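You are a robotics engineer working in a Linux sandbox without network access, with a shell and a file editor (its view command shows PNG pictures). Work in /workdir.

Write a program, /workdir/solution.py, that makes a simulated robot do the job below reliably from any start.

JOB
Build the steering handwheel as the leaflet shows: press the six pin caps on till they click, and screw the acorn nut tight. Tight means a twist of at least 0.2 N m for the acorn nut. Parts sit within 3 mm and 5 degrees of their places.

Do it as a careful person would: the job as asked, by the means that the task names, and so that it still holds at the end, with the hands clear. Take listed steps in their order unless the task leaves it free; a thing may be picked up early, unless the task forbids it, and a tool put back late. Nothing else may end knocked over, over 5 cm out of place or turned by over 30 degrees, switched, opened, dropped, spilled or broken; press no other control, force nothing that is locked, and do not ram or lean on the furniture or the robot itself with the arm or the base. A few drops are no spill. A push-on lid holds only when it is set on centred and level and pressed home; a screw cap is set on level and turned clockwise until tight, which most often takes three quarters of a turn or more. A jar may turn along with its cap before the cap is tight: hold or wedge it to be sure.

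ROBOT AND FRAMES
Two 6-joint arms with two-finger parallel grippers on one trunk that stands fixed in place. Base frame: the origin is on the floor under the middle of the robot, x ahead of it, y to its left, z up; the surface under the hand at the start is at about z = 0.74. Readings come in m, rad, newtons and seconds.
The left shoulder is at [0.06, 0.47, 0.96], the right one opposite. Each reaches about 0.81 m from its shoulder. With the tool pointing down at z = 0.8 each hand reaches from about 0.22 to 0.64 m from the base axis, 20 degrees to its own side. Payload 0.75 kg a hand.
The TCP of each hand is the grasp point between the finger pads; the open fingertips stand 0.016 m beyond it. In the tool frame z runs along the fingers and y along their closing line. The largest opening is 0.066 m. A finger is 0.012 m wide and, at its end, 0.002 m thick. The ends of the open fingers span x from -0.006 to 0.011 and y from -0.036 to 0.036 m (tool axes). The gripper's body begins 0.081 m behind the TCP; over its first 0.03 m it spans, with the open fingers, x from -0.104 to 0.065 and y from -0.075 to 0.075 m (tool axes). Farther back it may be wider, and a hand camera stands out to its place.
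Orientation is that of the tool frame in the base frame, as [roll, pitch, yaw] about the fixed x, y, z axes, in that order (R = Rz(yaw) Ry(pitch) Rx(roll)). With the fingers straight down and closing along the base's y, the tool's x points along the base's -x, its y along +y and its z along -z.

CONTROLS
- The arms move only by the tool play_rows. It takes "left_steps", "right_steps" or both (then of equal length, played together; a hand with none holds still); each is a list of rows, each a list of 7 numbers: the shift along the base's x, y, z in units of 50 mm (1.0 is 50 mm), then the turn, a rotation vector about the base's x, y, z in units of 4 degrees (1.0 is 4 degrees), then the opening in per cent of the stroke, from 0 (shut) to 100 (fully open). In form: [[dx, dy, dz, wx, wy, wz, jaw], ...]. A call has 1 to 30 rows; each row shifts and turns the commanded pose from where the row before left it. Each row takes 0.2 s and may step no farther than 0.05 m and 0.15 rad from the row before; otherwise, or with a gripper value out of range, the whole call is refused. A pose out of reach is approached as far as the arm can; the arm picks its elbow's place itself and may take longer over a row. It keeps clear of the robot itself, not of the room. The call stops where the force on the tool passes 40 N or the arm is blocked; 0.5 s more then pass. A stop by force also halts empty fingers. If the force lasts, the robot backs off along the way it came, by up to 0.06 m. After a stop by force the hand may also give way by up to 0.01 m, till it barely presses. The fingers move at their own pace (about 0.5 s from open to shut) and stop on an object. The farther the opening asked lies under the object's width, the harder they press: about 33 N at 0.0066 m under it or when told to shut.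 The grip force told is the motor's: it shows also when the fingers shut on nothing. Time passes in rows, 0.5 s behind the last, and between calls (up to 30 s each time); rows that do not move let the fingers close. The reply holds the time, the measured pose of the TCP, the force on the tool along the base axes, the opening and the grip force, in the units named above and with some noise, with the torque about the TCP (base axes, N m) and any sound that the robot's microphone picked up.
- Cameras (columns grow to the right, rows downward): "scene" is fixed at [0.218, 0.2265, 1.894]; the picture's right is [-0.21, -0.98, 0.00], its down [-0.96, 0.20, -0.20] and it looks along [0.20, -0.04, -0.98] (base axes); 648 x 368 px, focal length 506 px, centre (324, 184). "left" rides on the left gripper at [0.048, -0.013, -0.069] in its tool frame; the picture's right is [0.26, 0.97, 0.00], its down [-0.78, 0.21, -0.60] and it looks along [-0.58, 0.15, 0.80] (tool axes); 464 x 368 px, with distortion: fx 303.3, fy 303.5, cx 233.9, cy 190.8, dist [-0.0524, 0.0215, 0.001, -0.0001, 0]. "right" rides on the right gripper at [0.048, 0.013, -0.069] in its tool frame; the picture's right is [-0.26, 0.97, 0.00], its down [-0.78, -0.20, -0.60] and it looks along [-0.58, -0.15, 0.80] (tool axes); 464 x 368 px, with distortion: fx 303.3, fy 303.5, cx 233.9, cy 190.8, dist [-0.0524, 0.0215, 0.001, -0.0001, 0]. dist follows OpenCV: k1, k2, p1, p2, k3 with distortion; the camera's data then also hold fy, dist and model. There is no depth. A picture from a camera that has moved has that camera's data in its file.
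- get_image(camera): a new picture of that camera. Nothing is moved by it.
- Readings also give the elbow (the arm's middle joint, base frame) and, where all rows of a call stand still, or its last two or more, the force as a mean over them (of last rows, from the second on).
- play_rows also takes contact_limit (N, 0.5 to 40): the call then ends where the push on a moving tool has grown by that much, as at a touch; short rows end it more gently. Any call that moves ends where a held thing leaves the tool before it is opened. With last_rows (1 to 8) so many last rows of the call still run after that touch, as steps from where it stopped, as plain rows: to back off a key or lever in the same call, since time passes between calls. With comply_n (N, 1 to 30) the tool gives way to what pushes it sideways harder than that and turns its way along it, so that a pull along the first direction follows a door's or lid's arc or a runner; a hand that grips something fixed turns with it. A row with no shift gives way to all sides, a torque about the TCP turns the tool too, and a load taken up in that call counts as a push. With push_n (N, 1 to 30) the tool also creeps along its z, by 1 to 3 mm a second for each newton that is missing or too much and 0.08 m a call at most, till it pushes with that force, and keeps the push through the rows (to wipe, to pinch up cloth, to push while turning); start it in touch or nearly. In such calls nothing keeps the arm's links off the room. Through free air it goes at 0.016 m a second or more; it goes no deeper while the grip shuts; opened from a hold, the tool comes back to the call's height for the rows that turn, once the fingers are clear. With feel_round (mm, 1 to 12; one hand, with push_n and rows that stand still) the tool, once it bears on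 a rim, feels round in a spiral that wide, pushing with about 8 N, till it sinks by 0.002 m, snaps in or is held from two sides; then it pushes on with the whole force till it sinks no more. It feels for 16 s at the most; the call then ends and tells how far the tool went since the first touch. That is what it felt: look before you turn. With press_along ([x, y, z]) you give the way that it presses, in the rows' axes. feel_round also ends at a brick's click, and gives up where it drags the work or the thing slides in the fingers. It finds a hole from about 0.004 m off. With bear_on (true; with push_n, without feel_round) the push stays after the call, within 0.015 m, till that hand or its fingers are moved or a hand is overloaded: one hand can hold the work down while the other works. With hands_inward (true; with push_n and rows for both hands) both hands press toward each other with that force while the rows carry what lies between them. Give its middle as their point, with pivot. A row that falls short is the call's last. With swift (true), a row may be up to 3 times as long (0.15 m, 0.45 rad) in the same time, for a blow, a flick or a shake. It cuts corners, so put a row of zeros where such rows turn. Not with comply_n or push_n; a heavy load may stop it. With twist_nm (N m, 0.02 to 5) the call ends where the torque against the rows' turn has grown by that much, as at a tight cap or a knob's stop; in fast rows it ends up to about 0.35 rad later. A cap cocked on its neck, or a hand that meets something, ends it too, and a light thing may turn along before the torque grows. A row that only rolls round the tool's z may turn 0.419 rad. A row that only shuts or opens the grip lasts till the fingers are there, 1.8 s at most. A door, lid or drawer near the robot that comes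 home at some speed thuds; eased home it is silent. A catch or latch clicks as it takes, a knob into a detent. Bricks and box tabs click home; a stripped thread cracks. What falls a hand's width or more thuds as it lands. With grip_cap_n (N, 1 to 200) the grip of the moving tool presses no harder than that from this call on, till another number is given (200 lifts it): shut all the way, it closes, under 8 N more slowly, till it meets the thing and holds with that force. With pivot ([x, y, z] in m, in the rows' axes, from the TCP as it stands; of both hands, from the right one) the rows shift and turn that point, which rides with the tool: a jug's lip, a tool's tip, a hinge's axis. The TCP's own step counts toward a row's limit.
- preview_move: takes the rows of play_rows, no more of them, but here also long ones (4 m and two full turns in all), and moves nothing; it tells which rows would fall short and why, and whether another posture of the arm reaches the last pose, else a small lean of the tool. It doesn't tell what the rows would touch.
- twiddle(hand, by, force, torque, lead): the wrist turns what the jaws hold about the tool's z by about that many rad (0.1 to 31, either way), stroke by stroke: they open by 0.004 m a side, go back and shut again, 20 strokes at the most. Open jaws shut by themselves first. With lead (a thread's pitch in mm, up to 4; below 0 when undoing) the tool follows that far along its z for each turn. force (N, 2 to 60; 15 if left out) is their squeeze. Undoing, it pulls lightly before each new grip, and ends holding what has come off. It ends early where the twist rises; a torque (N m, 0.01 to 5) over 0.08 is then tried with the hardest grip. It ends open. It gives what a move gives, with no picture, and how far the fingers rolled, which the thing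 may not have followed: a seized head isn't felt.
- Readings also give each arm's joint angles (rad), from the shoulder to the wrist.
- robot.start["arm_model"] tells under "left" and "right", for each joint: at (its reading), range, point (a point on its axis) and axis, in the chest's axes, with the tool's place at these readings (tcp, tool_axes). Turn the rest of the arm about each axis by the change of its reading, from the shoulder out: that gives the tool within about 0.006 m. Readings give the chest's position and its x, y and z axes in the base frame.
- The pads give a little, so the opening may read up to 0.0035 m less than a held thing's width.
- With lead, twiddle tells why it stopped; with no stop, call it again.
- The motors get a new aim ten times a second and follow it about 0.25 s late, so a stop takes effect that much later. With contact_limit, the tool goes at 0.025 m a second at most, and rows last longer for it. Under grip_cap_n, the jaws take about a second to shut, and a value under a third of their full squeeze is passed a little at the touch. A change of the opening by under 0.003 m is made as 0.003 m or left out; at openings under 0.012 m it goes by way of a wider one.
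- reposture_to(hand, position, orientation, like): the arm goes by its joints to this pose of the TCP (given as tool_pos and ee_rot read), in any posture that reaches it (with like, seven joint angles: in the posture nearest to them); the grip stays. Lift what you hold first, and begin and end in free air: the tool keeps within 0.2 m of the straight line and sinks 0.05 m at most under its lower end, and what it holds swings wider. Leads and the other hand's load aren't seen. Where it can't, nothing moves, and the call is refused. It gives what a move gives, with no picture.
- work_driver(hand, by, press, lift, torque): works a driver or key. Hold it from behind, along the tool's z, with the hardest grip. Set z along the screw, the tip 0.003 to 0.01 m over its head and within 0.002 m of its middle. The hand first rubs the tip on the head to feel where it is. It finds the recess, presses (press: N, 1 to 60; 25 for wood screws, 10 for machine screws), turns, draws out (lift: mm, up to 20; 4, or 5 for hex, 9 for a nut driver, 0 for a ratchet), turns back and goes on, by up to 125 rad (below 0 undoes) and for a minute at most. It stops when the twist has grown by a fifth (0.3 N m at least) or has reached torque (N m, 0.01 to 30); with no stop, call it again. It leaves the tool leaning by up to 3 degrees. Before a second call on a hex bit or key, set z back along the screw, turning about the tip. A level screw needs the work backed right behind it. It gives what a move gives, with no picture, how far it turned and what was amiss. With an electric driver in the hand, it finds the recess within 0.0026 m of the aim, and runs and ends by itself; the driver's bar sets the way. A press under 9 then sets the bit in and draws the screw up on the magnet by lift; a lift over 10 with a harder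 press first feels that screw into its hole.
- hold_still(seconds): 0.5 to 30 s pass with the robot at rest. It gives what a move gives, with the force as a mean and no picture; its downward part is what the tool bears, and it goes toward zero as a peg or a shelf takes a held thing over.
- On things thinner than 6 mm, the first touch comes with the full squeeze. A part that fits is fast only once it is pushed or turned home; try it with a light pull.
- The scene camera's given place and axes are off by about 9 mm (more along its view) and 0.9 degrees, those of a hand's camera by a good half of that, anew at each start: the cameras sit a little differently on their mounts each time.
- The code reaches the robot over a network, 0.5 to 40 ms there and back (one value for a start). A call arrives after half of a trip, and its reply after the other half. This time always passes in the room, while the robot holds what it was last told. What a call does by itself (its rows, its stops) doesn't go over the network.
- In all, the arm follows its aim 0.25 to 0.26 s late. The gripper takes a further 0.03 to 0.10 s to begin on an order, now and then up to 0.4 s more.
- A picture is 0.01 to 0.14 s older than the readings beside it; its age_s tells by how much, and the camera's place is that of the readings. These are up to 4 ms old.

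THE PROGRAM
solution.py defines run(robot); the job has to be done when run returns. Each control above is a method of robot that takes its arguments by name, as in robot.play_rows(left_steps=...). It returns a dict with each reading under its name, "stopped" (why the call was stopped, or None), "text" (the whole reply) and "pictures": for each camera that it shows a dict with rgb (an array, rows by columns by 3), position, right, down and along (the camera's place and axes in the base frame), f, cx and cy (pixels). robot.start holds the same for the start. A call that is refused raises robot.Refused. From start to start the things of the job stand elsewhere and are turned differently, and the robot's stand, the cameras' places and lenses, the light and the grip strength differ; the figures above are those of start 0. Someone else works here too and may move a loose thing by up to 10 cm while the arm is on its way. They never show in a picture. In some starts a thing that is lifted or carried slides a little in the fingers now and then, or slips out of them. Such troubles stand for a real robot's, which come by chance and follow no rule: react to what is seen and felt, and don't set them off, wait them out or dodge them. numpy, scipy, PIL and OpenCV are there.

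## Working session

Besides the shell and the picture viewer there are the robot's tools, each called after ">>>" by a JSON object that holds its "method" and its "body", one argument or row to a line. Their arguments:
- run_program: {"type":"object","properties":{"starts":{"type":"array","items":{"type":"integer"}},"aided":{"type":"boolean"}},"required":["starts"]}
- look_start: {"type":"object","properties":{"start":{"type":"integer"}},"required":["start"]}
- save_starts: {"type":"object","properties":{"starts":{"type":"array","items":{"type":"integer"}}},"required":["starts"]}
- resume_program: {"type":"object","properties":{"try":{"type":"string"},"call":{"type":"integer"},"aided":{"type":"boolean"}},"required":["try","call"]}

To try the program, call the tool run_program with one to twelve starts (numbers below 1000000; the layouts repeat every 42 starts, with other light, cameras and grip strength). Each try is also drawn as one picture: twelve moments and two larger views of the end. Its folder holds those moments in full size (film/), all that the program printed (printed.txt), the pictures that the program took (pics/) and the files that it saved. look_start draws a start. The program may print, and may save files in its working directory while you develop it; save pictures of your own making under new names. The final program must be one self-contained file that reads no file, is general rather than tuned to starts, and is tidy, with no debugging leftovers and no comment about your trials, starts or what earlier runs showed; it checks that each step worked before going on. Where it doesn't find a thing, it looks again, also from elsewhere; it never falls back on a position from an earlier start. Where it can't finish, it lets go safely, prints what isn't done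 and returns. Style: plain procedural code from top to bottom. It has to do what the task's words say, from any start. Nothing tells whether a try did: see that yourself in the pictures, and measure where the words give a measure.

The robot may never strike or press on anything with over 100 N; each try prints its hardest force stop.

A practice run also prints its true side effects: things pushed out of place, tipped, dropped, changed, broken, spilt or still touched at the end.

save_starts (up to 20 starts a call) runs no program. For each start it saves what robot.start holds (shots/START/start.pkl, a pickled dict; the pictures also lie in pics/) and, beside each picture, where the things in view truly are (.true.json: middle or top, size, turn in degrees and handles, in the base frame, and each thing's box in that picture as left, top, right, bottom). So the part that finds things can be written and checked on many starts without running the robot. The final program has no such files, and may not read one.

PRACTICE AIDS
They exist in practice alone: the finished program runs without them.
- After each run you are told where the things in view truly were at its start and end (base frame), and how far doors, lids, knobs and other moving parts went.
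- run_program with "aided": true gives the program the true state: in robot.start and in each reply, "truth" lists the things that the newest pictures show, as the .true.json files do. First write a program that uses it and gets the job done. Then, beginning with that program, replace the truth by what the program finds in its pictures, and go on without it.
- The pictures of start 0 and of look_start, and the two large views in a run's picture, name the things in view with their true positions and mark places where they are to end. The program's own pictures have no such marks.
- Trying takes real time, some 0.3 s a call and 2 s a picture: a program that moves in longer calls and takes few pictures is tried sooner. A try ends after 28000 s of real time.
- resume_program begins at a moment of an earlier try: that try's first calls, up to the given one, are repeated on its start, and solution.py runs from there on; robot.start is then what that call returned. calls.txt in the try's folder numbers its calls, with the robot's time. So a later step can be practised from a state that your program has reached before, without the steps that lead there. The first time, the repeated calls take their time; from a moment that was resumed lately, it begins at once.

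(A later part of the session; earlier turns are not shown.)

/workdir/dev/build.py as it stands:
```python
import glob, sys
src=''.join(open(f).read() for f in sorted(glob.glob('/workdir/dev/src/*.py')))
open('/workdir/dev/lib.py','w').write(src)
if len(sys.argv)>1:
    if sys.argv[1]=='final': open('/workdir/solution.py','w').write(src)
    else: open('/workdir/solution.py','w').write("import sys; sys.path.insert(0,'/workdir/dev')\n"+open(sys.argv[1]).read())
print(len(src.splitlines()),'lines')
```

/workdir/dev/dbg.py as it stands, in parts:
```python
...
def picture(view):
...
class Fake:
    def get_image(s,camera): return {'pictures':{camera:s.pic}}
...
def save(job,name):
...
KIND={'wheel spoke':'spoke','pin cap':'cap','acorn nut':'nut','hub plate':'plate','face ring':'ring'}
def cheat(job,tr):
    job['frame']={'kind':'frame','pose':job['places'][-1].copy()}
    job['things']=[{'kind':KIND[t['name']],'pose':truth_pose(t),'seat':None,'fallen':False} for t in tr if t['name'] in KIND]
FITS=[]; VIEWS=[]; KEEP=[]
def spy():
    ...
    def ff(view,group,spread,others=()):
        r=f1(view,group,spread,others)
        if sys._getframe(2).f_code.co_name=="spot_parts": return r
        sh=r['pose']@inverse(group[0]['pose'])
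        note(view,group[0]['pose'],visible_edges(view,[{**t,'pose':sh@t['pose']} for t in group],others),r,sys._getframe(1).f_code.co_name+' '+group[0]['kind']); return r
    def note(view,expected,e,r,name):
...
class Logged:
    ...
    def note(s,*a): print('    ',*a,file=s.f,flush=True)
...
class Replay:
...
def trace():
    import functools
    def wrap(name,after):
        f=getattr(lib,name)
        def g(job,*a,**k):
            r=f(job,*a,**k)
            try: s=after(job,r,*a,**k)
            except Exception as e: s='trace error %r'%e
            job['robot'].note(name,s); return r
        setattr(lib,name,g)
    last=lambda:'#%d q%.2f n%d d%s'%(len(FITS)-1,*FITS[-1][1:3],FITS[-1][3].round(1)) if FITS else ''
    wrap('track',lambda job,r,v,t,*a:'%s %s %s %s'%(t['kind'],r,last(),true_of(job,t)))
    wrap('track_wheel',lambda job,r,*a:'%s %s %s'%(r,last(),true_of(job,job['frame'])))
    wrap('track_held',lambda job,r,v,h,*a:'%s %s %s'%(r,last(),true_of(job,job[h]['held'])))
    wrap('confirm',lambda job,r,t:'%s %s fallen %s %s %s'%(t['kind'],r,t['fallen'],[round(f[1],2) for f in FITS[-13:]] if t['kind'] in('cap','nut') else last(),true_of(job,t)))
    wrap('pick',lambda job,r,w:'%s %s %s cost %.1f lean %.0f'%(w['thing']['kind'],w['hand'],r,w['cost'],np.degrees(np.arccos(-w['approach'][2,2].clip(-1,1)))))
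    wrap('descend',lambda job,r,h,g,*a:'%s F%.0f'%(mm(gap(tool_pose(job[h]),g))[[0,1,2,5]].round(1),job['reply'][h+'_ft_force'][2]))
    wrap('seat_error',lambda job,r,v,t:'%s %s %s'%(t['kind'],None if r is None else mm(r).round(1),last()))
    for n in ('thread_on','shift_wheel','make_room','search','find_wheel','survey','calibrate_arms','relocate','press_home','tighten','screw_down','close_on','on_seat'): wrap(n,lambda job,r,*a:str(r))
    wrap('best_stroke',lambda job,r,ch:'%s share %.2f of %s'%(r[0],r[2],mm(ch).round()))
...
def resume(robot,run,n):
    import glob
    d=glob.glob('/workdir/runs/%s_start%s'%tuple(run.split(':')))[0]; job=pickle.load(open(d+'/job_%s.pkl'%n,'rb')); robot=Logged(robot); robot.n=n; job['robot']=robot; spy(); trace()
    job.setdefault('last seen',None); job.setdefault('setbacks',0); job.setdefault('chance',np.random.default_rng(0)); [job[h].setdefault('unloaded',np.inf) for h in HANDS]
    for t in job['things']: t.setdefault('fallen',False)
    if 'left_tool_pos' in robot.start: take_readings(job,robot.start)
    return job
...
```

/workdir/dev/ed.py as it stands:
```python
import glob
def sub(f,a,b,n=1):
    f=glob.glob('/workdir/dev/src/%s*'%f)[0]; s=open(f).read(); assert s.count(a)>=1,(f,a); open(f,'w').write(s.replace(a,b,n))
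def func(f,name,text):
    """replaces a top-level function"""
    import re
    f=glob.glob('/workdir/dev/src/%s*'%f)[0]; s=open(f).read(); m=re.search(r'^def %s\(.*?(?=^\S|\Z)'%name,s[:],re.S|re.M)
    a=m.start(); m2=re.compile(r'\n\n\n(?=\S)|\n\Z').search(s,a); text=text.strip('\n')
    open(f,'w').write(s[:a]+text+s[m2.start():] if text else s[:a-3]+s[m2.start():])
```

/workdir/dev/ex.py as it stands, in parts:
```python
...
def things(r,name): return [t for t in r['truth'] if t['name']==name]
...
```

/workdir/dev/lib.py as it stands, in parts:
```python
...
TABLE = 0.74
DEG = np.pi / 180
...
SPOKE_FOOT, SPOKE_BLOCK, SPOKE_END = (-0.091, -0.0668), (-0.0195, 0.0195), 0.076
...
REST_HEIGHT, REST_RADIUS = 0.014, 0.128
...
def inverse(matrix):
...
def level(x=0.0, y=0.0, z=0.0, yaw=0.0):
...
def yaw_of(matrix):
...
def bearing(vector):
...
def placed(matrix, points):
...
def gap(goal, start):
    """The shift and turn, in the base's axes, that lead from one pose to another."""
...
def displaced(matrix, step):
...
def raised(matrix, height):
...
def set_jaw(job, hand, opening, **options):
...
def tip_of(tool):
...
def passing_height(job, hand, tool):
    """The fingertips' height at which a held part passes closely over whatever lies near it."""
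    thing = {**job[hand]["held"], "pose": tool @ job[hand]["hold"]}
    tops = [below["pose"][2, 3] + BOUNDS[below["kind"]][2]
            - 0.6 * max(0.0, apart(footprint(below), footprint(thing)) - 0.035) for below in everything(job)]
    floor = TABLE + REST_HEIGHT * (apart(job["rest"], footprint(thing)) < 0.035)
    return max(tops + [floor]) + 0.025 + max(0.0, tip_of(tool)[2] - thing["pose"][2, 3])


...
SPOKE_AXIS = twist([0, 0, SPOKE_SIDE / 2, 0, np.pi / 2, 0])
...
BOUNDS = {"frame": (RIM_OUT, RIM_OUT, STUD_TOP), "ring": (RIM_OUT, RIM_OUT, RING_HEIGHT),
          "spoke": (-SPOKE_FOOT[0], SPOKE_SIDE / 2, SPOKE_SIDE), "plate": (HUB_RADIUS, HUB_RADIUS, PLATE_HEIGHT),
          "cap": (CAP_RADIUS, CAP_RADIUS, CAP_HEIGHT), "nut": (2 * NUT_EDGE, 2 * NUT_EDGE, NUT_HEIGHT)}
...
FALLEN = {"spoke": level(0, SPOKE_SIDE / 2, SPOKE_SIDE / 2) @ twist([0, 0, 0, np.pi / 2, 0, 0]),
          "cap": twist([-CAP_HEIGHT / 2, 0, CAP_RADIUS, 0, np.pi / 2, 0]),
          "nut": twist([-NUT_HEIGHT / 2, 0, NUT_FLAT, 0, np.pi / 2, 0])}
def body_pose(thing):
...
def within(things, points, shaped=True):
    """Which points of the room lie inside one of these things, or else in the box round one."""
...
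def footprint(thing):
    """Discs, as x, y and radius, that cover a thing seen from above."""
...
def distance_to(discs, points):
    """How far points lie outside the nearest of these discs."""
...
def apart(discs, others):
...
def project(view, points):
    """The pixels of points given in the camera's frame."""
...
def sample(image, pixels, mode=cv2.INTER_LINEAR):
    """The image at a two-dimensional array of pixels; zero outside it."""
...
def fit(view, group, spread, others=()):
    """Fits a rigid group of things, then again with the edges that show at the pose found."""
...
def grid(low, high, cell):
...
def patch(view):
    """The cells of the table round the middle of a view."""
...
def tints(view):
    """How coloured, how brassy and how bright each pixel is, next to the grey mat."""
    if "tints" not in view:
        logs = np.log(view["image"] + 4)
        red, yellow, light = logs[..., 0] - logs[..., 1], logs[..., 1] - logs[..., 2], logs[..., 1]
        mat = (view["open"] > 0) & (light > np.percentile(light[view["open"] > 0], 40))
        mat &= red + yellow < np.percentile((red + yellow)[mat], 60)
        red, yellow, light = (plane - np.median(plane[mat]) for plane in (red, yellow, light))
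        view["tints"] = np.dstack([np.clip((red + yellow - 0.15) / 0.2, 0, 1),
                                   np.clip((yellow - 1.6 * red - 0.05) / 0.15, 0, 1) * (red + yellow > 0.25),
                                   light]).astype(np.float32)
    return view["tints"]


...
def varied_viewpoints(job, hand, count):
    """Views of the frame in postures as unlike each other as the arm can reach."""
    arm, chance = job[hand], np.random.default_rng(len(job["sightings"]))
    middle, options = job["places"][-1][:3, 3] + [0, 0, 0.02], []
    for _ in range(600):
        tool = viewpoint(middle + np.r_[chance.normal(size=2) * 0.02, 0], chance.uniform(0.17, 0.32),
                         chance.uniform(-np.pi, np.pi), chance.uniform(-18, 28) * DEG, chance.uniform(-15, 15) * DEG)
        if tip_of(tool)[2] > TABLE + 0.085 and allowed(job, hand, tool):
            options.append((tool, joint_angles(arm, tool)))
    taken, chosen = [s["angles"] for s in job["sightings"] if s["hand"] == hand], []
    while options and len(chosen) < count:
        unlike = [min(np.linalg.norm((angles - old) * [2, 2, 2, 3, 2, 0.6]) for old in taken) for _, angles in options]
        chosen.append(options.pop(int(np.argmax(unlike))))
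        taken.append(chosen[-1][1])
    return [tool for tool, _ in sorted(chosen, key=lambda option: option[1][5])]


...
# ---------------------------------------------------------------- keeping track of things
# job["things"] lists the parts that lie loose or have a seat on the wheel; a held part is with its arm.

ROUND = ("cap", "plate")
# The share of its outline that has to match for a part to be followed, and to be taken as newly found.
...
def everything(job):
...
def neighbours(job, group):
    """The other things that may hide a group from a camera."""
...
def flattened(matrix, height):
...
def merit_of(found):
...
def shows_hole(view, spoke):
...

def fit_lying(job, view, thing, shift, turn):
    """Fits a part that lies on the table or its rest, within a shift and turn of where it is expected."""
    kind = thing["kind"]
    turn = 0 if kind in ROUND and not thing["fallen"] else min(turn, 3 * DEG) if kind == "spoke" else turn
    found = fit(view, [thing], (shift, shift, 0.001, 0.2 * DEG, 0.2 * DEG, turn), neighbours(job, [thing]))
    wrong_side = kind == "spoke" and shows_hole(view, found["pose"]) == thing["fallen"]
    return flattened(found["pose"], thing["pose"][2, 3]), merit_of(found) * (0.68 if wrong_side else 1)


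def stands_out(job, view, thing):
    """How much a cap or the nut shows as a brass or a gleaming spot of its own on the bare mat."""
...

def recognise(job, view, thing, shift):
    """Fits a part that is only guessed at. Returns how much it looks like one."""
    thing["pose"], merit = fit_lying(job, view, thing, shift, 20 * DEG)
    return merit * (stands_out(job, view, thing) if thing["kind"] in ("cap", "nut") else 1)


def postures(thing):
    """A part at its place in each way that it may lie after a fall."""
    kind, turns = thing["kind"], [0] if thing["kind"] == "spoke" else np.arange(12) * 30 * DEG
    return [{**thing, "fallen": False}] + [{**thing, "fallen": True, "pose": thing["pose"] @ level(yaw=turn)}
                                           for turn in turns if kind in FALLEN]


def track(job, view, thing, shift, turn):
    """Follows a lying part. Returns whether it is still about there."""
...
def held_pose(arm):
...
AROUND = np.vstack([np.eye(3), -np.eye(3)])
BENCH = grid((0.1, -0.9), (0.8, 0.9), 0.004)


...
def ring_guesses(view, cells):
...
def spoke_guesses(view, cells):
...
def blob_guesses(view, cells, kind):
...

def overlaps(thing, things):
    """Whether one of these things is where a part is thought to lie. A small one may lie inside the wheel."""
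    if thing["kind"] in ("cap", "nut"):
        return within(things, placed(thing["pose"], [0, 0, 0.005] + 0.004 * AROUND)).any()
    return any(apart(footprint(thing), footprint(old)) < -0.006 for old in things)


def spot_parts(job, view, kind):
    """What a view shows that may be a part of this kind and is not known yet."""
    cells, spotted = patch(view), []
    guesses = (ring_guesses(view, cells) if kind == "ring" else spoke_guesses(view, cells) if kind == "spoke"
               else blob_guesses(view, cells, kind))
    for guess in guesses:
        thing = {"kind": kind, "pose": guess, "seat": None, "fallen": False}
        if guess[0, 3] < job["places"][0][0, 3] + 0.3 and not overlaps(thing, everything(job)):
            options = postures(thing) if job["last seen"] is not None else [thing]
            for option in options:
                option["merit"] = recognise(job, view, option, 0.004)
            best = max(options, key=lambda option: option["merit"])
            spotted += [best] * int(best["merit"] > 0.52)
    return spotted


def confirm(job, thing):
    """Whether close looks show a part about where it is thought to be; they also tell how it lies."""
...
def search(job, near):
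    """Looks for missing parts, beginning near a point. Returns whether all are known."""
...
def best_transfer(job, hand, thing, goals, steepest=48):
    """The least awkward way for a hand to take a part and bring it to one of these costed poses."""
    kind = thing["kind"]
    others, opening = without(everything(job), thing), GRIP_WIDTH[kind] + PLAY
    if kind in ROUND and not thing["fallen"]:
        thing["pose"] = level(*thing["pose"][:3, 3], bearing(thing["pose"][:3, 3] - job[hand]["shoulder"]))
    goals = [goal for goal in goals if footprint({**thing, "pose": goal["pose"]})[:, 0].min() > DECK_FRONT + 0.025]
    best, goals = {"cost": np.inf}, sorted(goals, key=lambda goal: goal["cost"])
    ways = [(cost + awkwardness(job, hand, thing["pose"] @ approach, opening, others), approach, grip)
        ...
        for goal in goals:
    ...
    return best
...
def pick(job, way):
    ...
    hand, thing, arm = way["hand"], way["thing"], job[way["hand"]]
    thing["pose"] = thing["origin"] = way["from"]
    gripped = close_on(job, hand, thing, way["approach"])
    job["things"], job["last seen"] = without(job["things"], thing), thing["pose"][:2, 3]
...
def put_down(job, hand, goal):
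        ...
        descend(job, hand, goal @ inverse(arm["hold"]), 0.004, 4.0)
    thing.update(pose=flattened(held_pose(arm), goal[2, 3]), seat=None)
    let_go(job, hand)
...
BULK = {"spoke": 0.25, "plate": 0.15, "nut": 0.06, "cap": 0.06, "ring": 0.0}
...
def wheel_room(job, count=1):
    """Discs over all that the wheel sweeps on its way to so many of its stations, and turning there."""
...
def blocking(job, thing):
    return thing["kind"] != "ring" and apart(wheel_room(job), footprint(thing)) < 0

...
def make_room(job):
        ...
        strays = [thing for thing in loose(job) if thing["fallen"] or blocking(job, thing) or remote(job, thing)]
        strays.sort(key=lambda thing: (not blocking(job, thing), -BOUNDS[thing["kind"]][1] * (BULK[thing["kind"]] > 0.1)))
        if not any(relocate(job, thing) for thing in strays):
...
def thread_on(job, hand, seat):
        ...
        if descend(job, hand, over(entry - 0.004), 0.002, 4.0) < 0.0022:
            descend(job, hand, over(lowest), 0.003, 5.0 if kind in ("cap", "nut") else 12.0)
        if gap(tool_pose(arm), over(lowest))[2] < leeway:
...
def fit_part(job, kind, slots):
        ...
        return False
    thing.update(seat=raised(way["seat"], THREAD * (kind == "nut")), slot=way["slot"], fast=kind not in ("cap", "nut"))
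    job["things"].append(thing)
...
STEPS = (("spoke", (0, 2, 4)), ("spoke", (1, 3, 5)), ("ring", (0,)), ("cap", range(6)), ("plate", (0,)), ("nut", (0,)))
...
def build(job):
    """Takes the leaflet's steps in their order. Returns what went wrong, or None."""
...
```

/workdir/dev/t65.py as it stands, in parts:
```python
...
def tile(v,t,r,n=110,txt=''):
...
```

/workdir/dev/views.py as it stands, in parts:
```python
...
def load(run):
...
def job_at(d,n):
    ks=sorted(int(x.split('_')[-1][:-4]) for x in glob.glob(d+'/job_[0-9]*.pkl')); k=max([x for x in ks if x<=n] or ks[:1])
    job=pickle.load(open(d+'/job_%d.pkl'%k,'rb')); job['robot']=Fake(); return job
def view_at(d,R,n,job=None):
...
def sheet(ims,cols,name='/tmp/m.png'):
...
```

View /tmp/m.png

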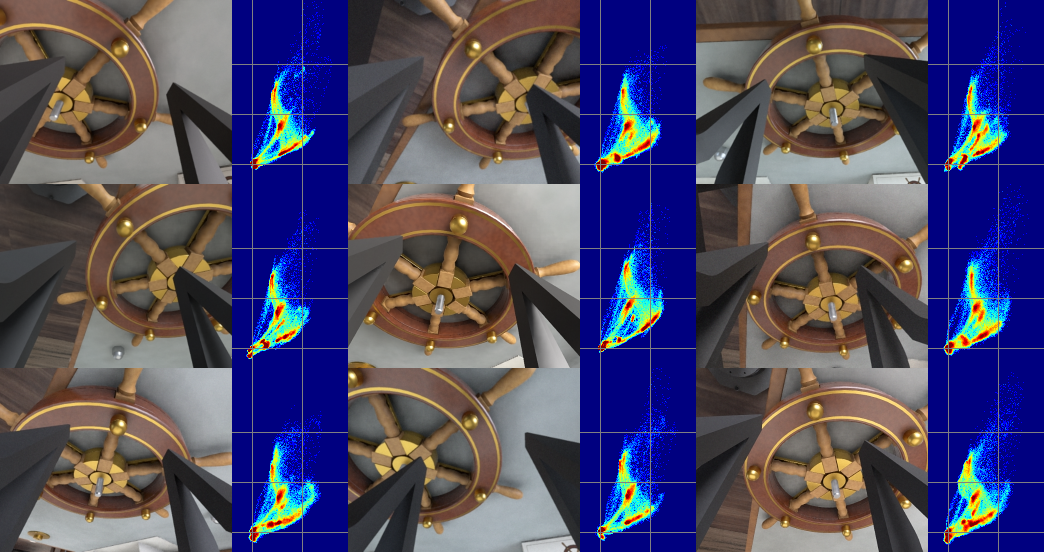

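```bash
cd /workdir/dev; cp -r src old/src_034; python - <<'E'
from ed import *
sub('50','''        view["tints"] = np.dstack(''','''        view["hue"] = np.arctan2(yellow, red) / DEG
        view["tints"] = np.dstack(''')
open('src/56_dropped.py','w').write('''

# ---------------------------------------------------------------- parts that have dropped onto others

# The range of each part's hue, in degrees. The nut has none.
HUES = {"ring": (0, 41), "spoke": (41, 63), "plate": (63, 110), "cap": (63, 110), "nut": None}
BENCH = grid((0.1, -0.9), (0.8, 0.9), 0.004)


def plan_of(kind, count=50):
    """About so many points that cover a part seen from above, and as many closely round it."""
    cells = grid((-0.14, -0.14), (0.14, 0.14), 0.001)
    points = np.dstack([cells, np.full(cells.shape[:2], 0.003 if kind == "plate" else BOUNDS[kind][2] / 2)])
    solid = np.uint8(within([{"kind": kind, "pose": np.eye(4)}], points))
    depth, away = (cv2.distanceTransform(mask, cv2.DIST_L2, 3) for mask in (solid, 1 - solid))
    chance = np.random.default_rng(0)
    return [chance.permutation(points[mask])[:count] for mask in (depth > (7 if kind == "ring" else 2), abs(away - 8) < 1)]


PLANS = {kind: plan_of(kind) for kind in HUES}


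def terrain(job):
    """How high the known things stand over each cell of the bench."""
    heights = REST_HEIGHT * (distance_to(job["rest"], BENCH) < -0.01)
    levels = np.arange(0.0005, 0.07, 0.001)
    for thing in everything(job):
        near = distance_to(footprint(thing), BENCH) < 0.002
        columns = np.pad(BENCH[near], ((0, 0), (0, 1)))[:, None] + (TABLE + levels[:, None]) * [0, 0, 1]
        heights[near] = np.maximum(heights[near], (within([thing], columns) * levels).max(1))
    return np.float32(heights)


def settled(heights, kind, spots):
    """The poses in which a part comes to rest when it is lowered at these x, y and yaw."""
    points, turns = PLANS[kind][0], Rotation.from_euler("z", spots[:, 2:]).as_matrix()
    cells = ((points @ turns.transpose(0, 2, 1))[..., :2] + spots[:, None, :2] - BENCH[0, 0]) / 0.004
    slopes = np.unique(grid((-0.48, -0.48), (0.5, 0.5), 0.08).reshape(-1, 2) * (np.array(BOUNDS[kind][:2]) > 0.02), axis=0)
    lifts = (sample(heights, cells[..., ::-1], cv2.INTER_NEAREST)[:, None] - np.float32(slopes @ points[:, :2].T)).max(2)
    best = (lifts + 0.003 * np.abs(slopes).sum(1)).argmin(1)
    tilts = Rotation.from_rotvec(np.arctan(slopes[best]) @ [[0, -1, 0], [1, 0, 0]]).as_matrix()
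    poses = np.tile(np.eye(4), (len(spots), 1, 1))
    poses[:, :3, :3], poses[:, :3, 3] = turns @ tilts, np.c_[spots[:, :2], TABLE + lifts[np.arange(len(best)), best]]
    return poses


def colour_of(job, view, kind):
    """How much each pixel has the colour of a kind of part, and how much of that no known thing accounts for."""
    coloured, known = tints(view)[..., 0], np.zeros(view["open"].shape, np.uint8)
    like = coloured * (view["hue"] > HUES[kind][0]) * (view["hue"] < HUES[kind][1]) if HUES[kind] else 1 - coloured
    rim_and_hub = [{"kind": twin, "pose": raised(job["frame"]["pose"], 0.016)} for twin in ("ring", "plate")]
    for thing in job["things"] + rim_and_hub:
        if HUES[thing["kind"]] == HUES[kind]:
            points = placed(inverse(view["pose"]) @ body_pose(thing), plan_of(thing["kind"], 300)[0])
            for pixel, depth in zip(np.clip(project(view, points), -999, 9999), np.maximum(points[:, 2], 0.05)):
                cv2.circle(known, pixel.astype(int).tolist(), int(0.009 * view["lens"][0, 0] / depth), 1, -1)
    return np.float32(np.dstack([like, like * (1 - known), np.ones_like(like)]) * view["open"][..., None])


def colour_match(view, colour, kind, poses):
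    """How well a part at each of these poses would account for the patches of its colour."""
    seen = inverse(view["pose"]) @ poses
    inner, outer = (sample(colour, project(view, points @ seen[:, :3, :3].transpose(0, 2, 1) + seen[:, None, :3, 3]))
                    .mean(1).T for points in PLANS[kind])
    return (inner[0] + inner[1] - 1.4 * outer[1]) / 2 / np.maximum(inner[2], 0.75)


def perches(job, view, kind, heights):
    """The likeliest poses of a part that lies on other things."""
    colour, chance, count = colour_of(job, view, kind), job["chance"], 3000
    rows, columns = np.nonzero(colour[..., 1] > 0.5)
    if not len(rows):
        return []
    chosen, eye = chance.integers(len(rows), size=count), view["pose"][:3, 3]
    rays = np.c_[columns[chosen], rows[chosen], np.ones(count)] @ np.linalg.inv(view["lens"]).T @ view["pose"][:3, :3].T
    drops, yaws = TABLE + chance.uniform(0, 0.05, (count, 1)) - eye[2], chance.uniform(-np.pi, np.pi, count)
    own = Rotation.from_euler("z", yaws[:, None]).apply(chance.choice(PLANS[kind][0], count))
    spots = np.c_[(eye + rays * drops / np.minimum(rays[:, 2:], -0.3) - own)[:, :2], yaws]
    for scale in (1.0, 0.4, 0.0):
        poses = settled(heights, kind, spots)
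        score, best = colour_match(view, colour, kind, poses) * (poses[:, 2, 3] > TABLE + 0.002 * (kind != "ring") - 1e-6), []
        while len(best) < 2 + 20 * scale and score.max() > 0.6 - 0.3 * scale:
            best.append(score.argmax())
            score[np.linalg.norm((spots - spots[best[-1]]) * [1, 1, 0.05 * (kind == "spoke")], axis=1) < 0.012] = 0
        if not best:
            return []
        spots = np.resize(spots[best], (count // 3, 3)) + scale * chance.normal(size=(count // 3, 3)) * [0.006, 0.006, 4 * DEG]
    return list(poses[best])
''')
sub('60','BENCH = grid((0.1, -0.9), (0.8, 0.9), 0.004)\n','')
E
python build.py; cat > t72.py <<'E'
from views import *
import time
d,R=load('034:52'); job=pickle.load(open(d+'/job_347.pkl','rb')); job['robot']=Fake(); ims=[]
t0=time.time(); H=terrain(job); print('terrain',time.time()-t0)
for n in (347,349,353,355,357,359,365):
    job,v=view_at(d,R,n,job); t0=time.time(); P=perches(job,v,'spoke',H); t1=time.time()-t0; col=colour_of(job,v,'spoke'); im=picture(v)
    im[col[...,1]>.5]=(255,120,0)
    for p in P:
        th={'kind':'spoke','pose':p}; f=fit(v,[th],(.004,.004,.004,4*DEG,4*DEG,3*DEG),neighbours(job,[th]))
        c=placed(f['pose'],np.array([-.0077,0,.00885]))
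        print(n,'%.1fs'%t1,'match %.2f'%colour_match(v,col,'spoke',p[None])[0],'q %.2f'%f['share'],f['matched'],'c',(c*1e3).round(),'yaw %.0f pitch %.0f roll %.0f'%(yaw_of(f['pose'])/DEG,np.arcsin(f['pose'][2,0])/DEG,np.arcsin(f['pose'][2,1])/DEG),'guess z %.0f pitch %.0f'%(p[2,3]*1e3,np.arcsin(p[2,0])/DEG))
        for u in project(v,placed(inverse(v['pose'])@p,PLANS['spoke'][0])): cv2.circle(im,tuple(u.astype(int)),1,(0,255,0),-1)
    ims.append(cv2.resize(im,None,fx=.7,fy=.7))
sheet(ims,4)
E
python t72.py
```

```text
2084 lines
terrain 0.27885866165161133
347 0.1s match 1.00 q 0.90 190 c [ 484. -184.  765.] yaw -76 pitch -13 roll 8 guess z 758 pitch -13
347 0.1s match 1.00 q 0.57 119 c [ 483. -178.  764.] yaw 102 pitch 13 roll -5 guess z 759 pitch 13
349 0.1s match 1.00 q 0.96 190 c [ 484. -184.  765.] yaw -76 pitch -12 roll 9 guess z 758 pitch -13
349 0.1s match 1.00 q 0.49 98 c [ 483. -177.  766.] yaw 102 pitch 12 roll -2 guess z 759 pitch 13
353 0.1s match 1.00 q 0.46 85 c [ 482. -183.  766.] yaw 105 pitch 16 roll -5 guess z 760 pitch 13
353 0.1s match 1.00 q 0.91 137 c [ 482. -184.  769.] yaw -75 pitch -14 roll 6 guess z 758 pitch -13
355 0.1s match 1.00 q 0.49 75 c [ 486. -178.  763.] yaw 105 pitch 17 roll 3 guess z 759 pitch 13
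355 0.1s match 1.00 q 0.92 166 c [ 484. -184.  766.] yaw -76 pitch -14 roll 9 guess z 758 pitch -13
357 0.1s match 0.67 q 0.35 41 c [ 471. -131.  773.] yaw 102 pitch -3 roll -2 guess z 766 pitch 0
357 0.1s match 0.67 q 0.26 31 c [ 479. -157.  772.] yaw -75 pitch -14 roll -1 guess z 762 pitch -13
359 0.1s match 0.90 q 0.82 116 c [ 486. -198.  764.] yaw 103 pitch 14 roll -7 guess z 759 pitch 13
359 0.1s match 0.88 q 0.97 184 c [ 483. -184.  766.] yaw -78 pitch -12 roll 9 guess z 757 pitch -9
```

View /tmp/m.png

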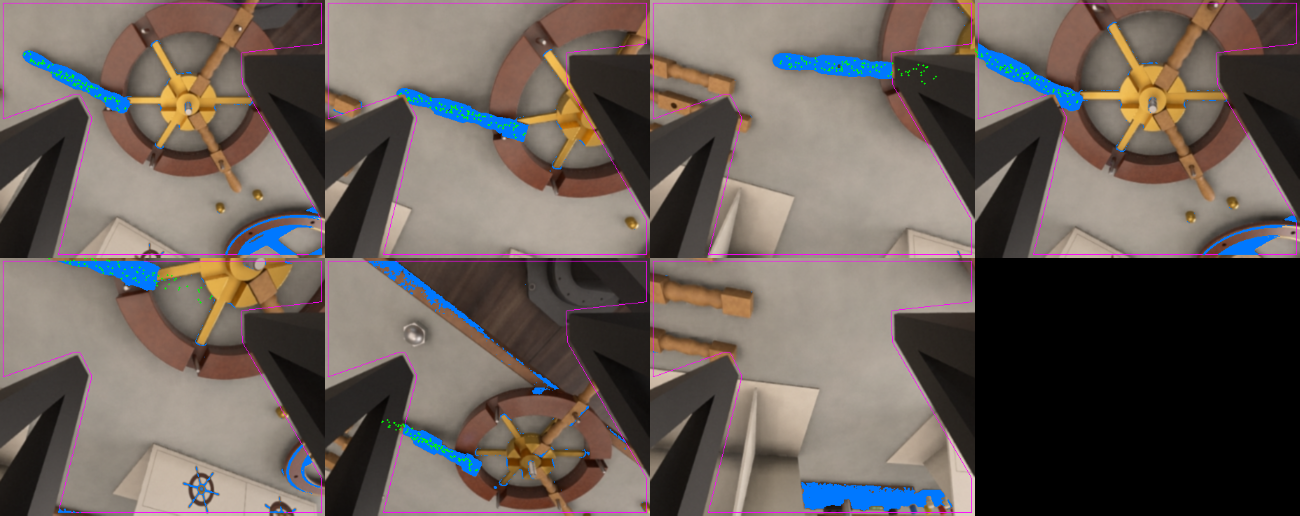

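```bash
cd /workdir/dev; python - <<'E'
from ed import *
sub('56','''        score, best = colour_match(view, colour, kind, poses) * (poses[:, 2, 3] > TABLE + 0.002 * (kind != "ring") - 1e-6), []
''','''        in_wheel = distance_to(footprint(job["frame"]), spots) < 0
        off_the_mat = (poses[:, 2, 3] > TABLE + 0.002) | (kind == "ring") | (in_wheel & (kind == "cap"))
        score, best = colour_match(view, colour, kind, poses) * off_the_mat, []
''')
sub('56','''    return list(poses[best])
''','''    end_for_end = [level(SPOKE_FOOT[0] + SPOKE_END, yaw=np.pi)] * (kind == "spoke")
    return [found @ flip for found in poses[best] for flip in [np.eye(4)] + end_for_end]
''')
sub('56','''def plan_of(kind, count=50):
    """About so many points that cover a part seen from above, and as many closely round it."""''','''def plan_of(kind):
    """Points that cover a part seen from above, and points closely round it."""''')
sub('56','''    return [chance.permutation(points[mask])[:count] for mask in (depth > (7 if kind == "ring" else 2), abs(away - 8) < 1)]''',
'''    masks = depth > (7 if kind == "ring" else 2), np.abs(away - 8) < 1
    return [chance.permutation(points[mask])[:150 if kind == "ring" else 60] for mask in masks]''')
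sub('56','plan_of(thing["kind"], 300)[0]','PLANS[thing["kind"]][0]')
sub('56','int(0.009 * view','int(0.01 * view')
sub('57','ROUND = ("cap", "plate")','ROUND, SMALL = ("cap", "plate"), ("cap", "nut")')
sub('57','''# job["things"] lists the parts that lie loose or have a seat on the wheel; a held part is with its arm.
''','''# job["things"] lists the parts that lie loose or have a seat on the wheel; a held part is with its arm.
# A loose part may have "fallen" on its side, and may be "perched" on other things.
''')
func('57','fit_lying','''def fit_lying(job, view, thing, shift, turn):
    """Fits a loose part within a shift and turn of where it is expected. Returns its pose and the fit's merit."""
    kind, askew = thing["kind"], thing["perched"] and thing["kind"] not in SMALL
    rise, tilt = (shift, min(turn, 6 * DEG)) if askew else (0.001, 0.2 * DEG)
    turn = 0 if kind in ROUND and not thing["fallen"] else min(turn, 3 * DEG) if kind == "spoke" else turn
    found = fit(view, [thing], (shift, shift, rise, tilt, tilt, turn), neighbours(job, [thing]))
    wrong_side = kind == "spoke" and shows_hole(view, found["pose"]) == thing["fallen"]
    return (found["pose"] if askew else flattened(found["pose"], thing["pose"][2, 3]),
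            merit_of(found) * (0.68 if wrong_side else 1))
''')
func('57','recognise','''def recognise(job, view, thing, shift):
    """Fits a part that is only guessed at. Returns how much it looks like one."""
    kind = thing["kind"]
    thing["pose"], merit = fit_lying(job, view, thing, shift, 20 * DEG)
    if thing["perched"]:
        return merit * min(1.0, colour_match(view, colour_of(job, view, kind), kind, thing["pose"][None])[0] / 0.7)
    return merit * (stands_out(job, view, thing) if kind in SMALL else 1)
''')
func('57','postures','''def postures(thing):
    """A part at its place in each way that it may lie after a fall."""
    kind, turns = thing["kind"], [0] if thing["kind"] == "spoke" else np.arange(12) * 30 * DEG
    ways = [(False, thing["pose"])] + [(True, thing["pose"] @ level(yaw=turn)) for turn in turns if kind in FALLEN]
    rolls = (0, 30 * DEG, -30 * DEG) if kind == "spoke" and thing["perched"] else (0,)
    return [{**thing, "fallen": fallen, "pose": lying @ SPOKE_AXIS @ level(yaw=roll) @ inverse(SPOKE_AXIS)}
            for fallen, lying in ways for roll in rolls]
''')
func('60','overlaps','''def overlaps(thing, things):
    """Whether one of these things is where a part is thought to lie. A small one may lie inside the wheel."""
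    if thing["perched"] or thing["kind"] in SMALL:
        return within(things, placed(thing["pose"], PLANS[thing["kind"]][0])).mean() > 0.2
    return any(apart(footprint(thing), footprint(old)) < -0.006 for old in things)
''')
func('60','spot_parts','''def spot_parts(job, view, kind):
    """What a view shows that may be a part of this kind and is not known yet."""
    cells, spotted, dropped = patch(view), [], job["last seen"] is not None
    lying = (ring_guesses(view, cells) if kind == "ring" else spoke_guesses(view, cells) if kind == "spoke"
             else blob_guesses(view, cells, kind))
    guesses = [(False, guess) for guess in lying]
    guesses += [(True, guess) for guess in perches(job, view, kind)] if dropped else []
    for perched, guess in guesses:
        thing = {"kind": kind, "pose": guess, "seat": None, "fallen": False, "perched": perched}
        if guess[0, 3] < job["places"][0][0, 3] + 0.3 and not overlaps(thing, everything(job)):
            options = postures(thing) if dropped else [thing]
            for option in options:
                option["merit"] = recognise(job, view, option, 0.004)
            best = max(options, key=lambda option: option["merit"])
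            spotted += [best] * int(best["merit"] > 0.52)
    return spotted
''')
sub('56','def perches(job, view, kind, heights):','def perches(job, view, kind):')
sub('56','colour, chance, count = colour_of(job, view, kind), job["chance"], 3000','colour, heights, chance, count = colour_of(job, view, kind), terrain(job), job["chance"], 3000')
sub('70','''        thing["pose"] = level(*thing["pose"][:3, 3], bearing(thing["pose"][:3, 3] - job[hand]["shoulder"]))''',
'''        outward = bearing(thing["pose"][:3, 3] - job[hand]["shoulder"])
        thing["pose"] = thing["pose"] @ level(yaw=outward - yaw_of(thing["pose"]))''')
sub('70','''    thing["pose"] = thing["origin"] = way["from"]
''','''    on_rest = level(*job["rest"][0, :2], TABLE + REST_HEIGHT, yaw_of(way["from"]))
    thing["pose"], thing["origin"] = way["from"], on_rest if thing["kind"] == "ring" else way["from"]
''')
sub('70','goal[2, 3]), seat=None)','goal[2, 3]), seat=None, perched=False)')
sub('20','''    return max(tops + [floor]) + 0.025 + max(0.0, tip_of(tool)[2] - thing["pose"][2, 3])''',
'''    underside = placed(thing["pose"], PLANS[thing["kind"]][0] * [1, 1, 0])[:, 2].min()
    return max(tops + [floor]) + 0.025 + max(0.0, tip_of(tool)[2] - underside)''')
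sub('75','''    return thing["kind"] != "ring" and apart(wheel_room(job), footprint(thing)) < 0''','''    return thing["kind"] != "ring" and (thing["perched"] or apart(wheel_room(job), footprint(thing)) < 0)''')
sub('75','''strays.sort(key=lambda thing: (not blocking(job, thing), -BOUNDS[thing["kind"]][1] * (BULK[thing["kind"]] > 0.1)))''',
'''strays.sort(key=lambda thing: (not thing["perched"], not blocking(job, thing), thing["kind"] in SMALL))''')
sub('80','5.0 if kind in ("cap", "nut") else 12.0','5.0 if kind in SMALL else 12.0')
sub('80','fast=kind not in ("cap", "nut"))','fast=kind not in SMALL)')
s=open('dbg.py').read()
s=s.replace("'seat':None,'fallen':False}","'seat':None,'fallen':False,'perched':False}").replace("t.setdefault('fallen',False)","t.setdefault('fallen',False); t.setdefault('perched',False)")
s=s.replace("""'%s %s fallen %s %s %s'%(t['kind'],r,t['fallen'],[round(f[1],2) for f in FITS[-13:]] if t['kind'] in('cap','nut') else last(),""","""'%s %s %s%s %s %s'%(t['kind'],r,'fallen'*t['fallen'],' perched'*t['perched'],'q%.2f'%max(f[1] for f in FITS[-(13 if t['kind'] in SMALL else 6 if t['perched'] else 2):]),""")
open('dbg.py','w').write(s)
s=open('views.py').read()
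s=s.replace("job['robot']=Fake(); return job","job['robot']=Fake(); [t.setdefault('perched',False) for t in job['things']]; return job")
open('views.py','w').write(s)
E
grep -n '"cap", "nut"' src/*.py; python build.py; cat p17.py | head -30; grep -n MARK ../runs/034_start57/log.txt | tr -s ' ' | tr '\n' ';'
```

```text
src/57_tracking.py:7:ROUND, SMALL = ("cap", "plate"), ("cap", "nut")
2101 lines
from dbg import *
import re
def run(robot):
    job=lib.new_job(robot); park(job,'left'); h='right'; arm=job[h]
    travel(job,h,pointing([0.33,-0.15,0.9],0.)); first=True
    for yaw in (0,90,180):
      for lean in (0,15):
        if lean and yaw!=180: continue
        out=[]
        for z in (.742,.77,.8,.83):
            lo=None
            for x in np.arange(.25,.149,-.01):
                a=pointing([0.33,-0.15,z],yaw*DEG*.85,lean*DEG); g=pointing([0.33,-0.15,z],yaw*DEG*(.92 if yaw==180 else 1),lean*DEG); g2=level(x-.33)@g
                rows=[np.r_[s[:3]/.05,s[3:]/(4*DEG),45].tolist() for s in (gap(a,arm['command']),gap(g,a),gap(g2,g))]
                r=robot.preview_move(right_steps=rows); t=r['text'] if isinstance(r,dict) else str(r)
                if first: print(t[:300]); first=False
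                if 'short' in t and 'row' in t and re.search(r'row \d',t): lo=(round(x,2),re.findall(r'row \d[^;]*',t)[-1][:60]); break
            out.append((z,lo))
        print(yaw,lean,out)
303: MARK 246 spoke [0, 2, 4];361: MARK 283 spoke [2, 4];439: MARK 334 spoke [2];539: MARK 401 spoke [1, 3, 5];594: MARK 435 spoke [1, 5];708: MARK 509 spoke [5];783: MARK 556 ring [0];841: MARK 593 cap [0, 1, 2, 3, 4, 5];909: MARK 634 cap [0, 1, 2, 3, 4];980: MARK 678 cap [0, 1, 2, 3];1070: MARK 735 cap [1, 2, 3];1138: MARK 776 cap [2, 3];1234: MARK 839 cap [3];1368: MARK 925 plate [0];1422: MARK 958 nut [0];
```

```bash
cd /workdir/dev; cat > drops.py <<'E'
"""practice only: lets parts go over the wheel"""
from dbg import *
import traceback
def install(plan,seed=0):
    carry=lib.carry; rng=np.random.default_rng(seed)
    def dropping(job,hand,goal):
        arm=job[hand]; kind=arm['held']['kind']; caller=sys._getframe(1).f_code.co_name
        if caller=='thread_on' and plan.get(kind):
            back=plan[kind].pop(0); start=held_pose(arm); g=gap(start,goal); share=min(1,back/np.linalg.norm(g[:2])); at=displaced(goal,g*share*[1,1,0,1,1,1])
            tool=at@inverse(arm['hold']); tool=raised(tool,passing_height(job,hand,tool)-tip_of(tool)[2])
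            carry(job,hand,tool@arm['hold']); set_jaw(job,hand,arm['width']+.008); set_jaw(job,hand,0)
            tr=[t for t in job['robot'].get_image(camera=hand)['truth'] if KIND.get(t['name'])==kind]; p=job['last seen']
            t=min(tr,key=lambda t:np.linalg.norm(t['centre'][:2]-p)) if tr else None
            s='DROP %s call %d at %s r=%.0f'%(kind,job['robot'].n,t and (t['centre'],t['tilt']),t and 1e3*np.linalg.norm(t['centre'][:2]-job['frame']['pose'][:2,3]) or -1); job['robot'].note(s); print(s,flush=True)
            return False
        return carry(job,hand,goal)
    lib.carry=dropping
def letters(robot,box):
    f=lib.fit_part; g=lib.fasten
    def fit_part(job,kind,slots):
        save(job,'job_%d.pkl'%robot.n); robot.note('MARK',robot.n,kind,list(slots)); r=f(job,kind,slots); robot.note('fit_part',kind,r); box['s']=box.get('s','')+(kind[0] if r else kind[0].upper()+'!')
        box['bad']=0 if r else box.get('bad',0)+1
        if box['bad']>3: raise RuntimeError('stuck')
        return r
    def fasten(job,thing):
        r=g(job,thing); robot.note('fasten',thing['kind'],r); box['s']=box.get('s','')+('+' if r else '-!'); return r
    lib.fit_part=fit_part; lib.fasten=fasten
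def go(robot,run,n,plan,steps=None,seed=0):
    import shutil; shutil.copy(lib.__file__,'lib_used.py')
    job=resume(robot,run,n); box={}; letters(job['robot'],box); install(plan,seed); search=lib.search
    def s(job,near):
        save(job,'job_%d.pkl'%job['robot'].n); job['robot'].note('MARK',job['robot'].n,'search'); n0=job['robot'].n
        look_at=lib.look_at
        def limited(*a,**k):
            if job['robot'].n>n0+60: raise RuntimeError('long search')
            return look_at(*a,**k)
        lib.look_at=limited
        try: return search(job,near)
        finally: lib.look_at=look_at
    lib.search=s
    if steps: lib.STEPS=lib.STEPS[steps[0]:steps[1]]
    try: print(lib.build(job))
    except Exception: print(traceback.format_exc()[-400:])
    print(box.get('s')); save(job,'job_end.pkl')
E
cat > p18.py <<'E'
from drops import *
def run(robot): go(robot,'034:57',401,{'spoke':[.01,.06,.1],'ring':[.05,.13],'cap':[.012,.06],'plate':[.07,.11],'nut':[.03,.1]})
E
python build.py p18.py
```

```text
2101 lines
```

>>> {"method": "resume_program", "body": {
  "try": "034_start57",
  "call": 401,
  "aided": true
}}

```text
start 57: the program ran to its end; ended at 742 s after 165 calls; force stops 0; side effects: none; picture: runs/035_start57/film.png
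truly, at the start (base frame, m): wheel frame middle [0.493, -0.014, 0.767], turned -87.0 degrees; wheel spoke middle [0.287, -0.376, 0.749], turned 124.0 degrees; wheel spoke middle [0.397, -0.362, 0.749], turned -91.0 degrees; wheel spoke middle [0.434, -0.315, 0.749], turned -93.0 degrees; wheel spoke middle [0.496, -0.473, 0.749], turned 89.0 degrees; wheel spoke middle [0.549, -0.299, 0.749], turned -89.0 degrees; wheel spoke middle [0.599, -0.394, 0.749], turned -87.0 degrees; face ring middle [0.504, 0.269, 0.758], turned -90.0 degrees; hub plate middle [0.329, -0.232, 0.748], turned -178.0 degrees; pin cap middle [0.321, 0.384, 0.748], turned 163.0 degrees; pin cap middle [0.283, 0.19, 0.748], turned -165.0 degrees; pin cap middle [0.363, 0.476, 0.748], turned -19.0 degrees; pin cap middle [0.32, 0.065, 0.748], turned -24.0 degrees; pin cap middle [0.306, 0.465, 0.748], turned -144.0 degrees; pin cap middle [0.405, -0.198, 0.748], turned 88.0 degrees; acorn nut middle [0.345, 0.201, 0.753], turned 81.0 degrees
truly, at the end (base frame, m): wheel frame middle [0.357, -0.035, 0.767], turned 17.0 degrees; wheel spoke middle [0.379, 0.064, 0.757], turned 78.0 degrees; wheel spoke middle [0.433, -0.104, 0.757], turned -42.0 degrees; wheel spoke middle [0.261, -0.065, 0.757], turned -163.0 degrees; wheel spoke middle [0.392, -0.255, 0.749], turned -121.0 degrees; wheel spoke middle [0.549, -0.299, 0.749], turned -89.0 degrees; wheel spoke middle [0.599, -0.394, 0.749], turned -87.0 degrees; face ring middle [0.504, 0.269, 0.758], turned -90.0 degrees; pin cap middle [0.321, 0.384, 0.748], turned 163.0 degrees; pin cap middle [0.283, 0.19, 0.748], turned -165.0 degrees; pin cap middle [0.363, 0.476, 0.748], turned -19.0 degrees; pin cap middle [0.302, 0.23, 0.748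], turned 32.0 degrees; pin cap middle [0.306, 0.465, 0.748], turned -144.0 degrees; pin cap middle [0.489, -0.244, 0.748], turned 47.0 degrees; ring rest middle [0.504, 0.269, 0.747], turned -90.0 degrees
DROP spoke call 418 at ([0.375, -0.165, 0.775], 90) r=126
DROP spoke call 470 at ([0.395, -0.21, 0.764], 167) r=175
DROP spoke call 562 at ([0.392, -0.255, 0.749], 90) r=224
              ~~~~~~~~~^^^^^
  File "/workdir/dev/lib.py", line 2083, in build
    done = fasten(job, slack[0]) if slack else fit_part(job, kind, wanted)
                                               ~~~~~~~~^^^^^^^^^^^^^^^^^^^
  File "/workdir/dev/drops.py", line 23, in fit_part
    if box['bad']>3: raise RuntimeError('stuck')
                     ^^^^^^^^^^^^^^^^^^^^^^^^^^^
RuntimeError: stuck

S!S!S!S!
```

```bash
cd /workdir; python dev/show.py 035:57 419 566 q | grep -v "descend\|close_on True\|shift_wheel True" | cut -c1-130
```

```text
 find_wheel True
 fit_part spoke False
 MARK 422 spoke [1, 3, 5]
 MARK 422 search
 confirm spoke True fallen perched q0.96 e [1 -3 0] yaw -1 tilt 90
 search True
 track spoke True #87 q0.99 n135 d[0 0.6 0.4 -0.4 0 -0.2] e [0 -4 -1] yaw -0 tilt 90
 track spoke True #88 q0.98 n131 d[0 -0.1 -0.1 -0.2 -0.1 0.1] e [0 -4 0] yaw -0 tilt 90
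 pick spoke right True cost 4.3 lean 20
 confirm spoke True q0.98 e [-2 1 3] yaw 1 tilt 149
 relocate True
 make_room True
 track spoke True #91 q0.89 n110 d[-0.6 0.3 0.5 0.1 0 0 ] e [-2 1 3] yaw 1 tilt 149
 track spoke True #92 q0.94 n117 d[-0.1 -0.1 0.6 0.1 0 0 ] e [-1 1 3] yaw 1 tilt 149
 pick spoke right True cost 1.0 lean 0
 DROP spoke call 470 at ([0.395, -0.21, 0.764], 167) r=175
 thread_on False
 find_wheel True
 fit_part spoke False
 MARK 474 spoke [1, 3, 5]
 MARK 474 search
 confirm spoke True perched q0.94 e [0 -3 0] yaw -0 tilt 167
 search True
 track spoke True #182 q0.98 n170 d[0.1 0.2 0.4 0.6 0.2 0.1] e [0 -3 0] yaw -0 tilt 167
 track spoke True #183 q0.98 n169 d[0.2 0.1 -0.1 1.3 -0.1 0.2] e [0 -3 0] yaw -0 tilt 167
 pick spoke right True cost 0.4 lean 10
 track spoke True #184 q0.93 n163 d[-0.4 0 0.4 0 0 -0.3] e [-2 -2 0] yaw -1 tilt 180
 relocate True
 make_room True
 best_stroke left share 1.00 of [-6. 0 0 0 0 -35.]
 track_wheel True #185 q0.88 n248 d[-0.4 0.3 0.8 0 0 -0.2] e [1 -2 0] yaw 0
 track_wheel True #186 q0.92 n208 d[0 -0.1 -0.2 0 0 0 ] e [1 -2 0] yaw 0
 track_wheel True #187 q0.94 n306 d[8.3 -3.9 0.3 0 -0.1 5.2] e [1 -1 0] yaw -1
 track spoke True #188 q0.91 n161 d[-0.1 -0.1 0.5 0 0 0.1] e [-2 -2 0] yaw -1 tilt 180
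 track spoke True #189 q0.92 n164 d[0.2 -0.2 0.6 -0.1 0 -0.1] e [-2 -2 0] yaw -1 tilt 180
536 704s r pick p[420 -310 788] F[0 -1 -2] w0.0 STOP the held thing left the tool; the commande
 pick spoke right False cost 1.1 lean 0
 fit_part spoke False
 MARK 538 spoke [1, 3, 5]
 MARK 538 search
 confirm spoke True q0.95 e [-2 -7 0] yaw 6 tilt 180
 search True
 make_room True
 track spoke True #232 q0.99 n175 d[0.2 0 0.4 0 0 0 ] e [-2 -7 0] yaw 6 tilt 180
 track spoke True #233 q0.95 n169 d[-0.1 0.2 0.5 -0.1 0 0 ] e [-2 -6 0] yaw 6 tilt 180
 pick spoke right True cost 1.2 lean 0
 DROP spoke call 562 at ([0.392, -0.255, 0.749], 90) r=224
 thread_on False
 find_wheel True
 fit_part spoke False
```

```bash
cd /workdir/dev; sed -i "s/box\['bad'\]>3/box['bad']>5/" drops.py; cat > p18.py <<'E'
from drops import *
def run(robot): go(robot,'034:57',556,{'ring':[.05,.13],'cap':[.012,.06],'plate':[.07,.11],'nut':[.03,.1]},(2,6))
E
python build.py p18.py
```

```text
2101 lines
```

>>> {"method": "resume_program", "body": {
  "try": "034_start57",
  "call": 556,
  "aided": true
}}

```text
start 57: the program ran to its end; ended at 5445 s after 2274 calls; force stops 0; side effects: none; picture: runs/036_start57/film.png
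truly, at the start (base frame, m): wheel frame middle [0.493, -0.014, 0.767], turned -87.0 degrees; wheel spoke middle [0.287, -0.376, 0.749], turned 124.0 degrees; wheel spoke middle [0.397, -0.362, 0.749], turned -91.0 degrees; wheel spoke middle [0.434, -0.315, 0.749], turned -93.0 degrees; wheel spoke middle [0.496, -0.473, 0.749], turned 89.0 degrees; wheel spoke middle [0.549, -0.299, 0.749], turned -89.0 degrees; wheel spoke middle [0.599, -0.394, 0.749], turned -87.0 degrees; face ring middle [0.504, 0.269, 0.758], turned -90.0 degrees; hub plate middle [0.329, -0.232, 0.748], turned -178.0 degrees; pin cap middle [0.321, 0.384, 0.748], turned 163.0 degrees; pin cap middle [0.283, 0.19, 0.748], turned -165.0 degrees; pin cap middle [0.363, 0.476, 0.748], turned -19.0 degrees; pin cap middle [0.32, 0.065, 0.748], turned -24.0 degrees; pin cap middle [0.306, 0.465, 0.748], turned -144.0 degrees; pin cap middle [0.405, -0.198, 0.748], turned 88.0 degrees; acorn nut middle [0.345, 0.201, 0.753], turned 81.0 degrees
truly, at the end (base frame, m): wheel frame middle [0.348, -0.074, 0.767], turned -46.0 degrees; wheel spoke middle [0.446, -0.051, 0.757], turned 14.0 degrees; wheel spoke middle [0.319, -0.172, 0.757], turned -107.0 degrees; wheel spoke middle [0.278, 0.0, 0.757], turned 133.0 degrees; wheel spoke middle [0.249, -0.098, 0.757], turned -167.0 degrees; wheel spoke middle [0.377, 0.023, 0.757], turned 73.0 degrees; wheel spoke middle [0.418, -0.148, 0.757], turned -46.0 degrees; face ring middle [0.348, -0.073, 0.77], turned 73.0 degrees; hub plate middle [0.348, -0.075, 0.774], turned 110.0 degrees; pin cap middle [0.379, 0.03, 0.782], turned 84.0 degrees; pin cap middle [0.423, -0.153, 0.782], turned 86.0 degrees; pin cap middle [0.454, -0.049, 0.782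], turned -99.0 degrees; pin cap middle [0.273, 0.004, 0.782], turned -7.0 degrees; pin cap middle [0.243, -0.1, 0.782], turned 154.0 degrees; ring rest middle [0.503, 0.27, 0.747], turned -90.0 degrees
DROP ring call 575 at ([0.378, 0.003, 0.779], 5) r=53
DROP ring call 606 at ([0.383, 0.009, 0.778], 5) r=59
DROP cap call 689 at ([0.292, 0.095, 0.748], 144) r=180
DROP cap call 779 at ([0.266, 0.065, 0.748], 87) r=166
DROP plate call 2546 at ([0.342, -0.148, 0.786], 20) r=76
DROP plate call 2594 at ([0.361, -0.236, 0.765], 26) r=164
DROP nut call 2701 at ([0.341, -0.106, 0.783], 0) r=35
DROP nut call 2764 at ([0.355, -0.136, 0.753], 124) r=64
kdir/dev/lib.py", line 1435, in scan
    views = [look_at(job, hand, spot, 0.28) for hand in HANDS for spot in spots if nearer_hand(job, spot) == hand]
             ~~~~~~~^^^^^^^^^^^^^^^^^^^^^^^
  File "/workdir/dev/drops.py", line 35, in limited
    if job['robot'].n>n0+60: raise RuntimeError('long search')
                             ^^^^^^^^^^^^^^^^^^^^^^^^^^^^^^^^^
RuntimeError: long search

R!R!rC!C!c+c+c+c+C!C!C!C!C!c+C!C!c+P!P!pN!N!
```

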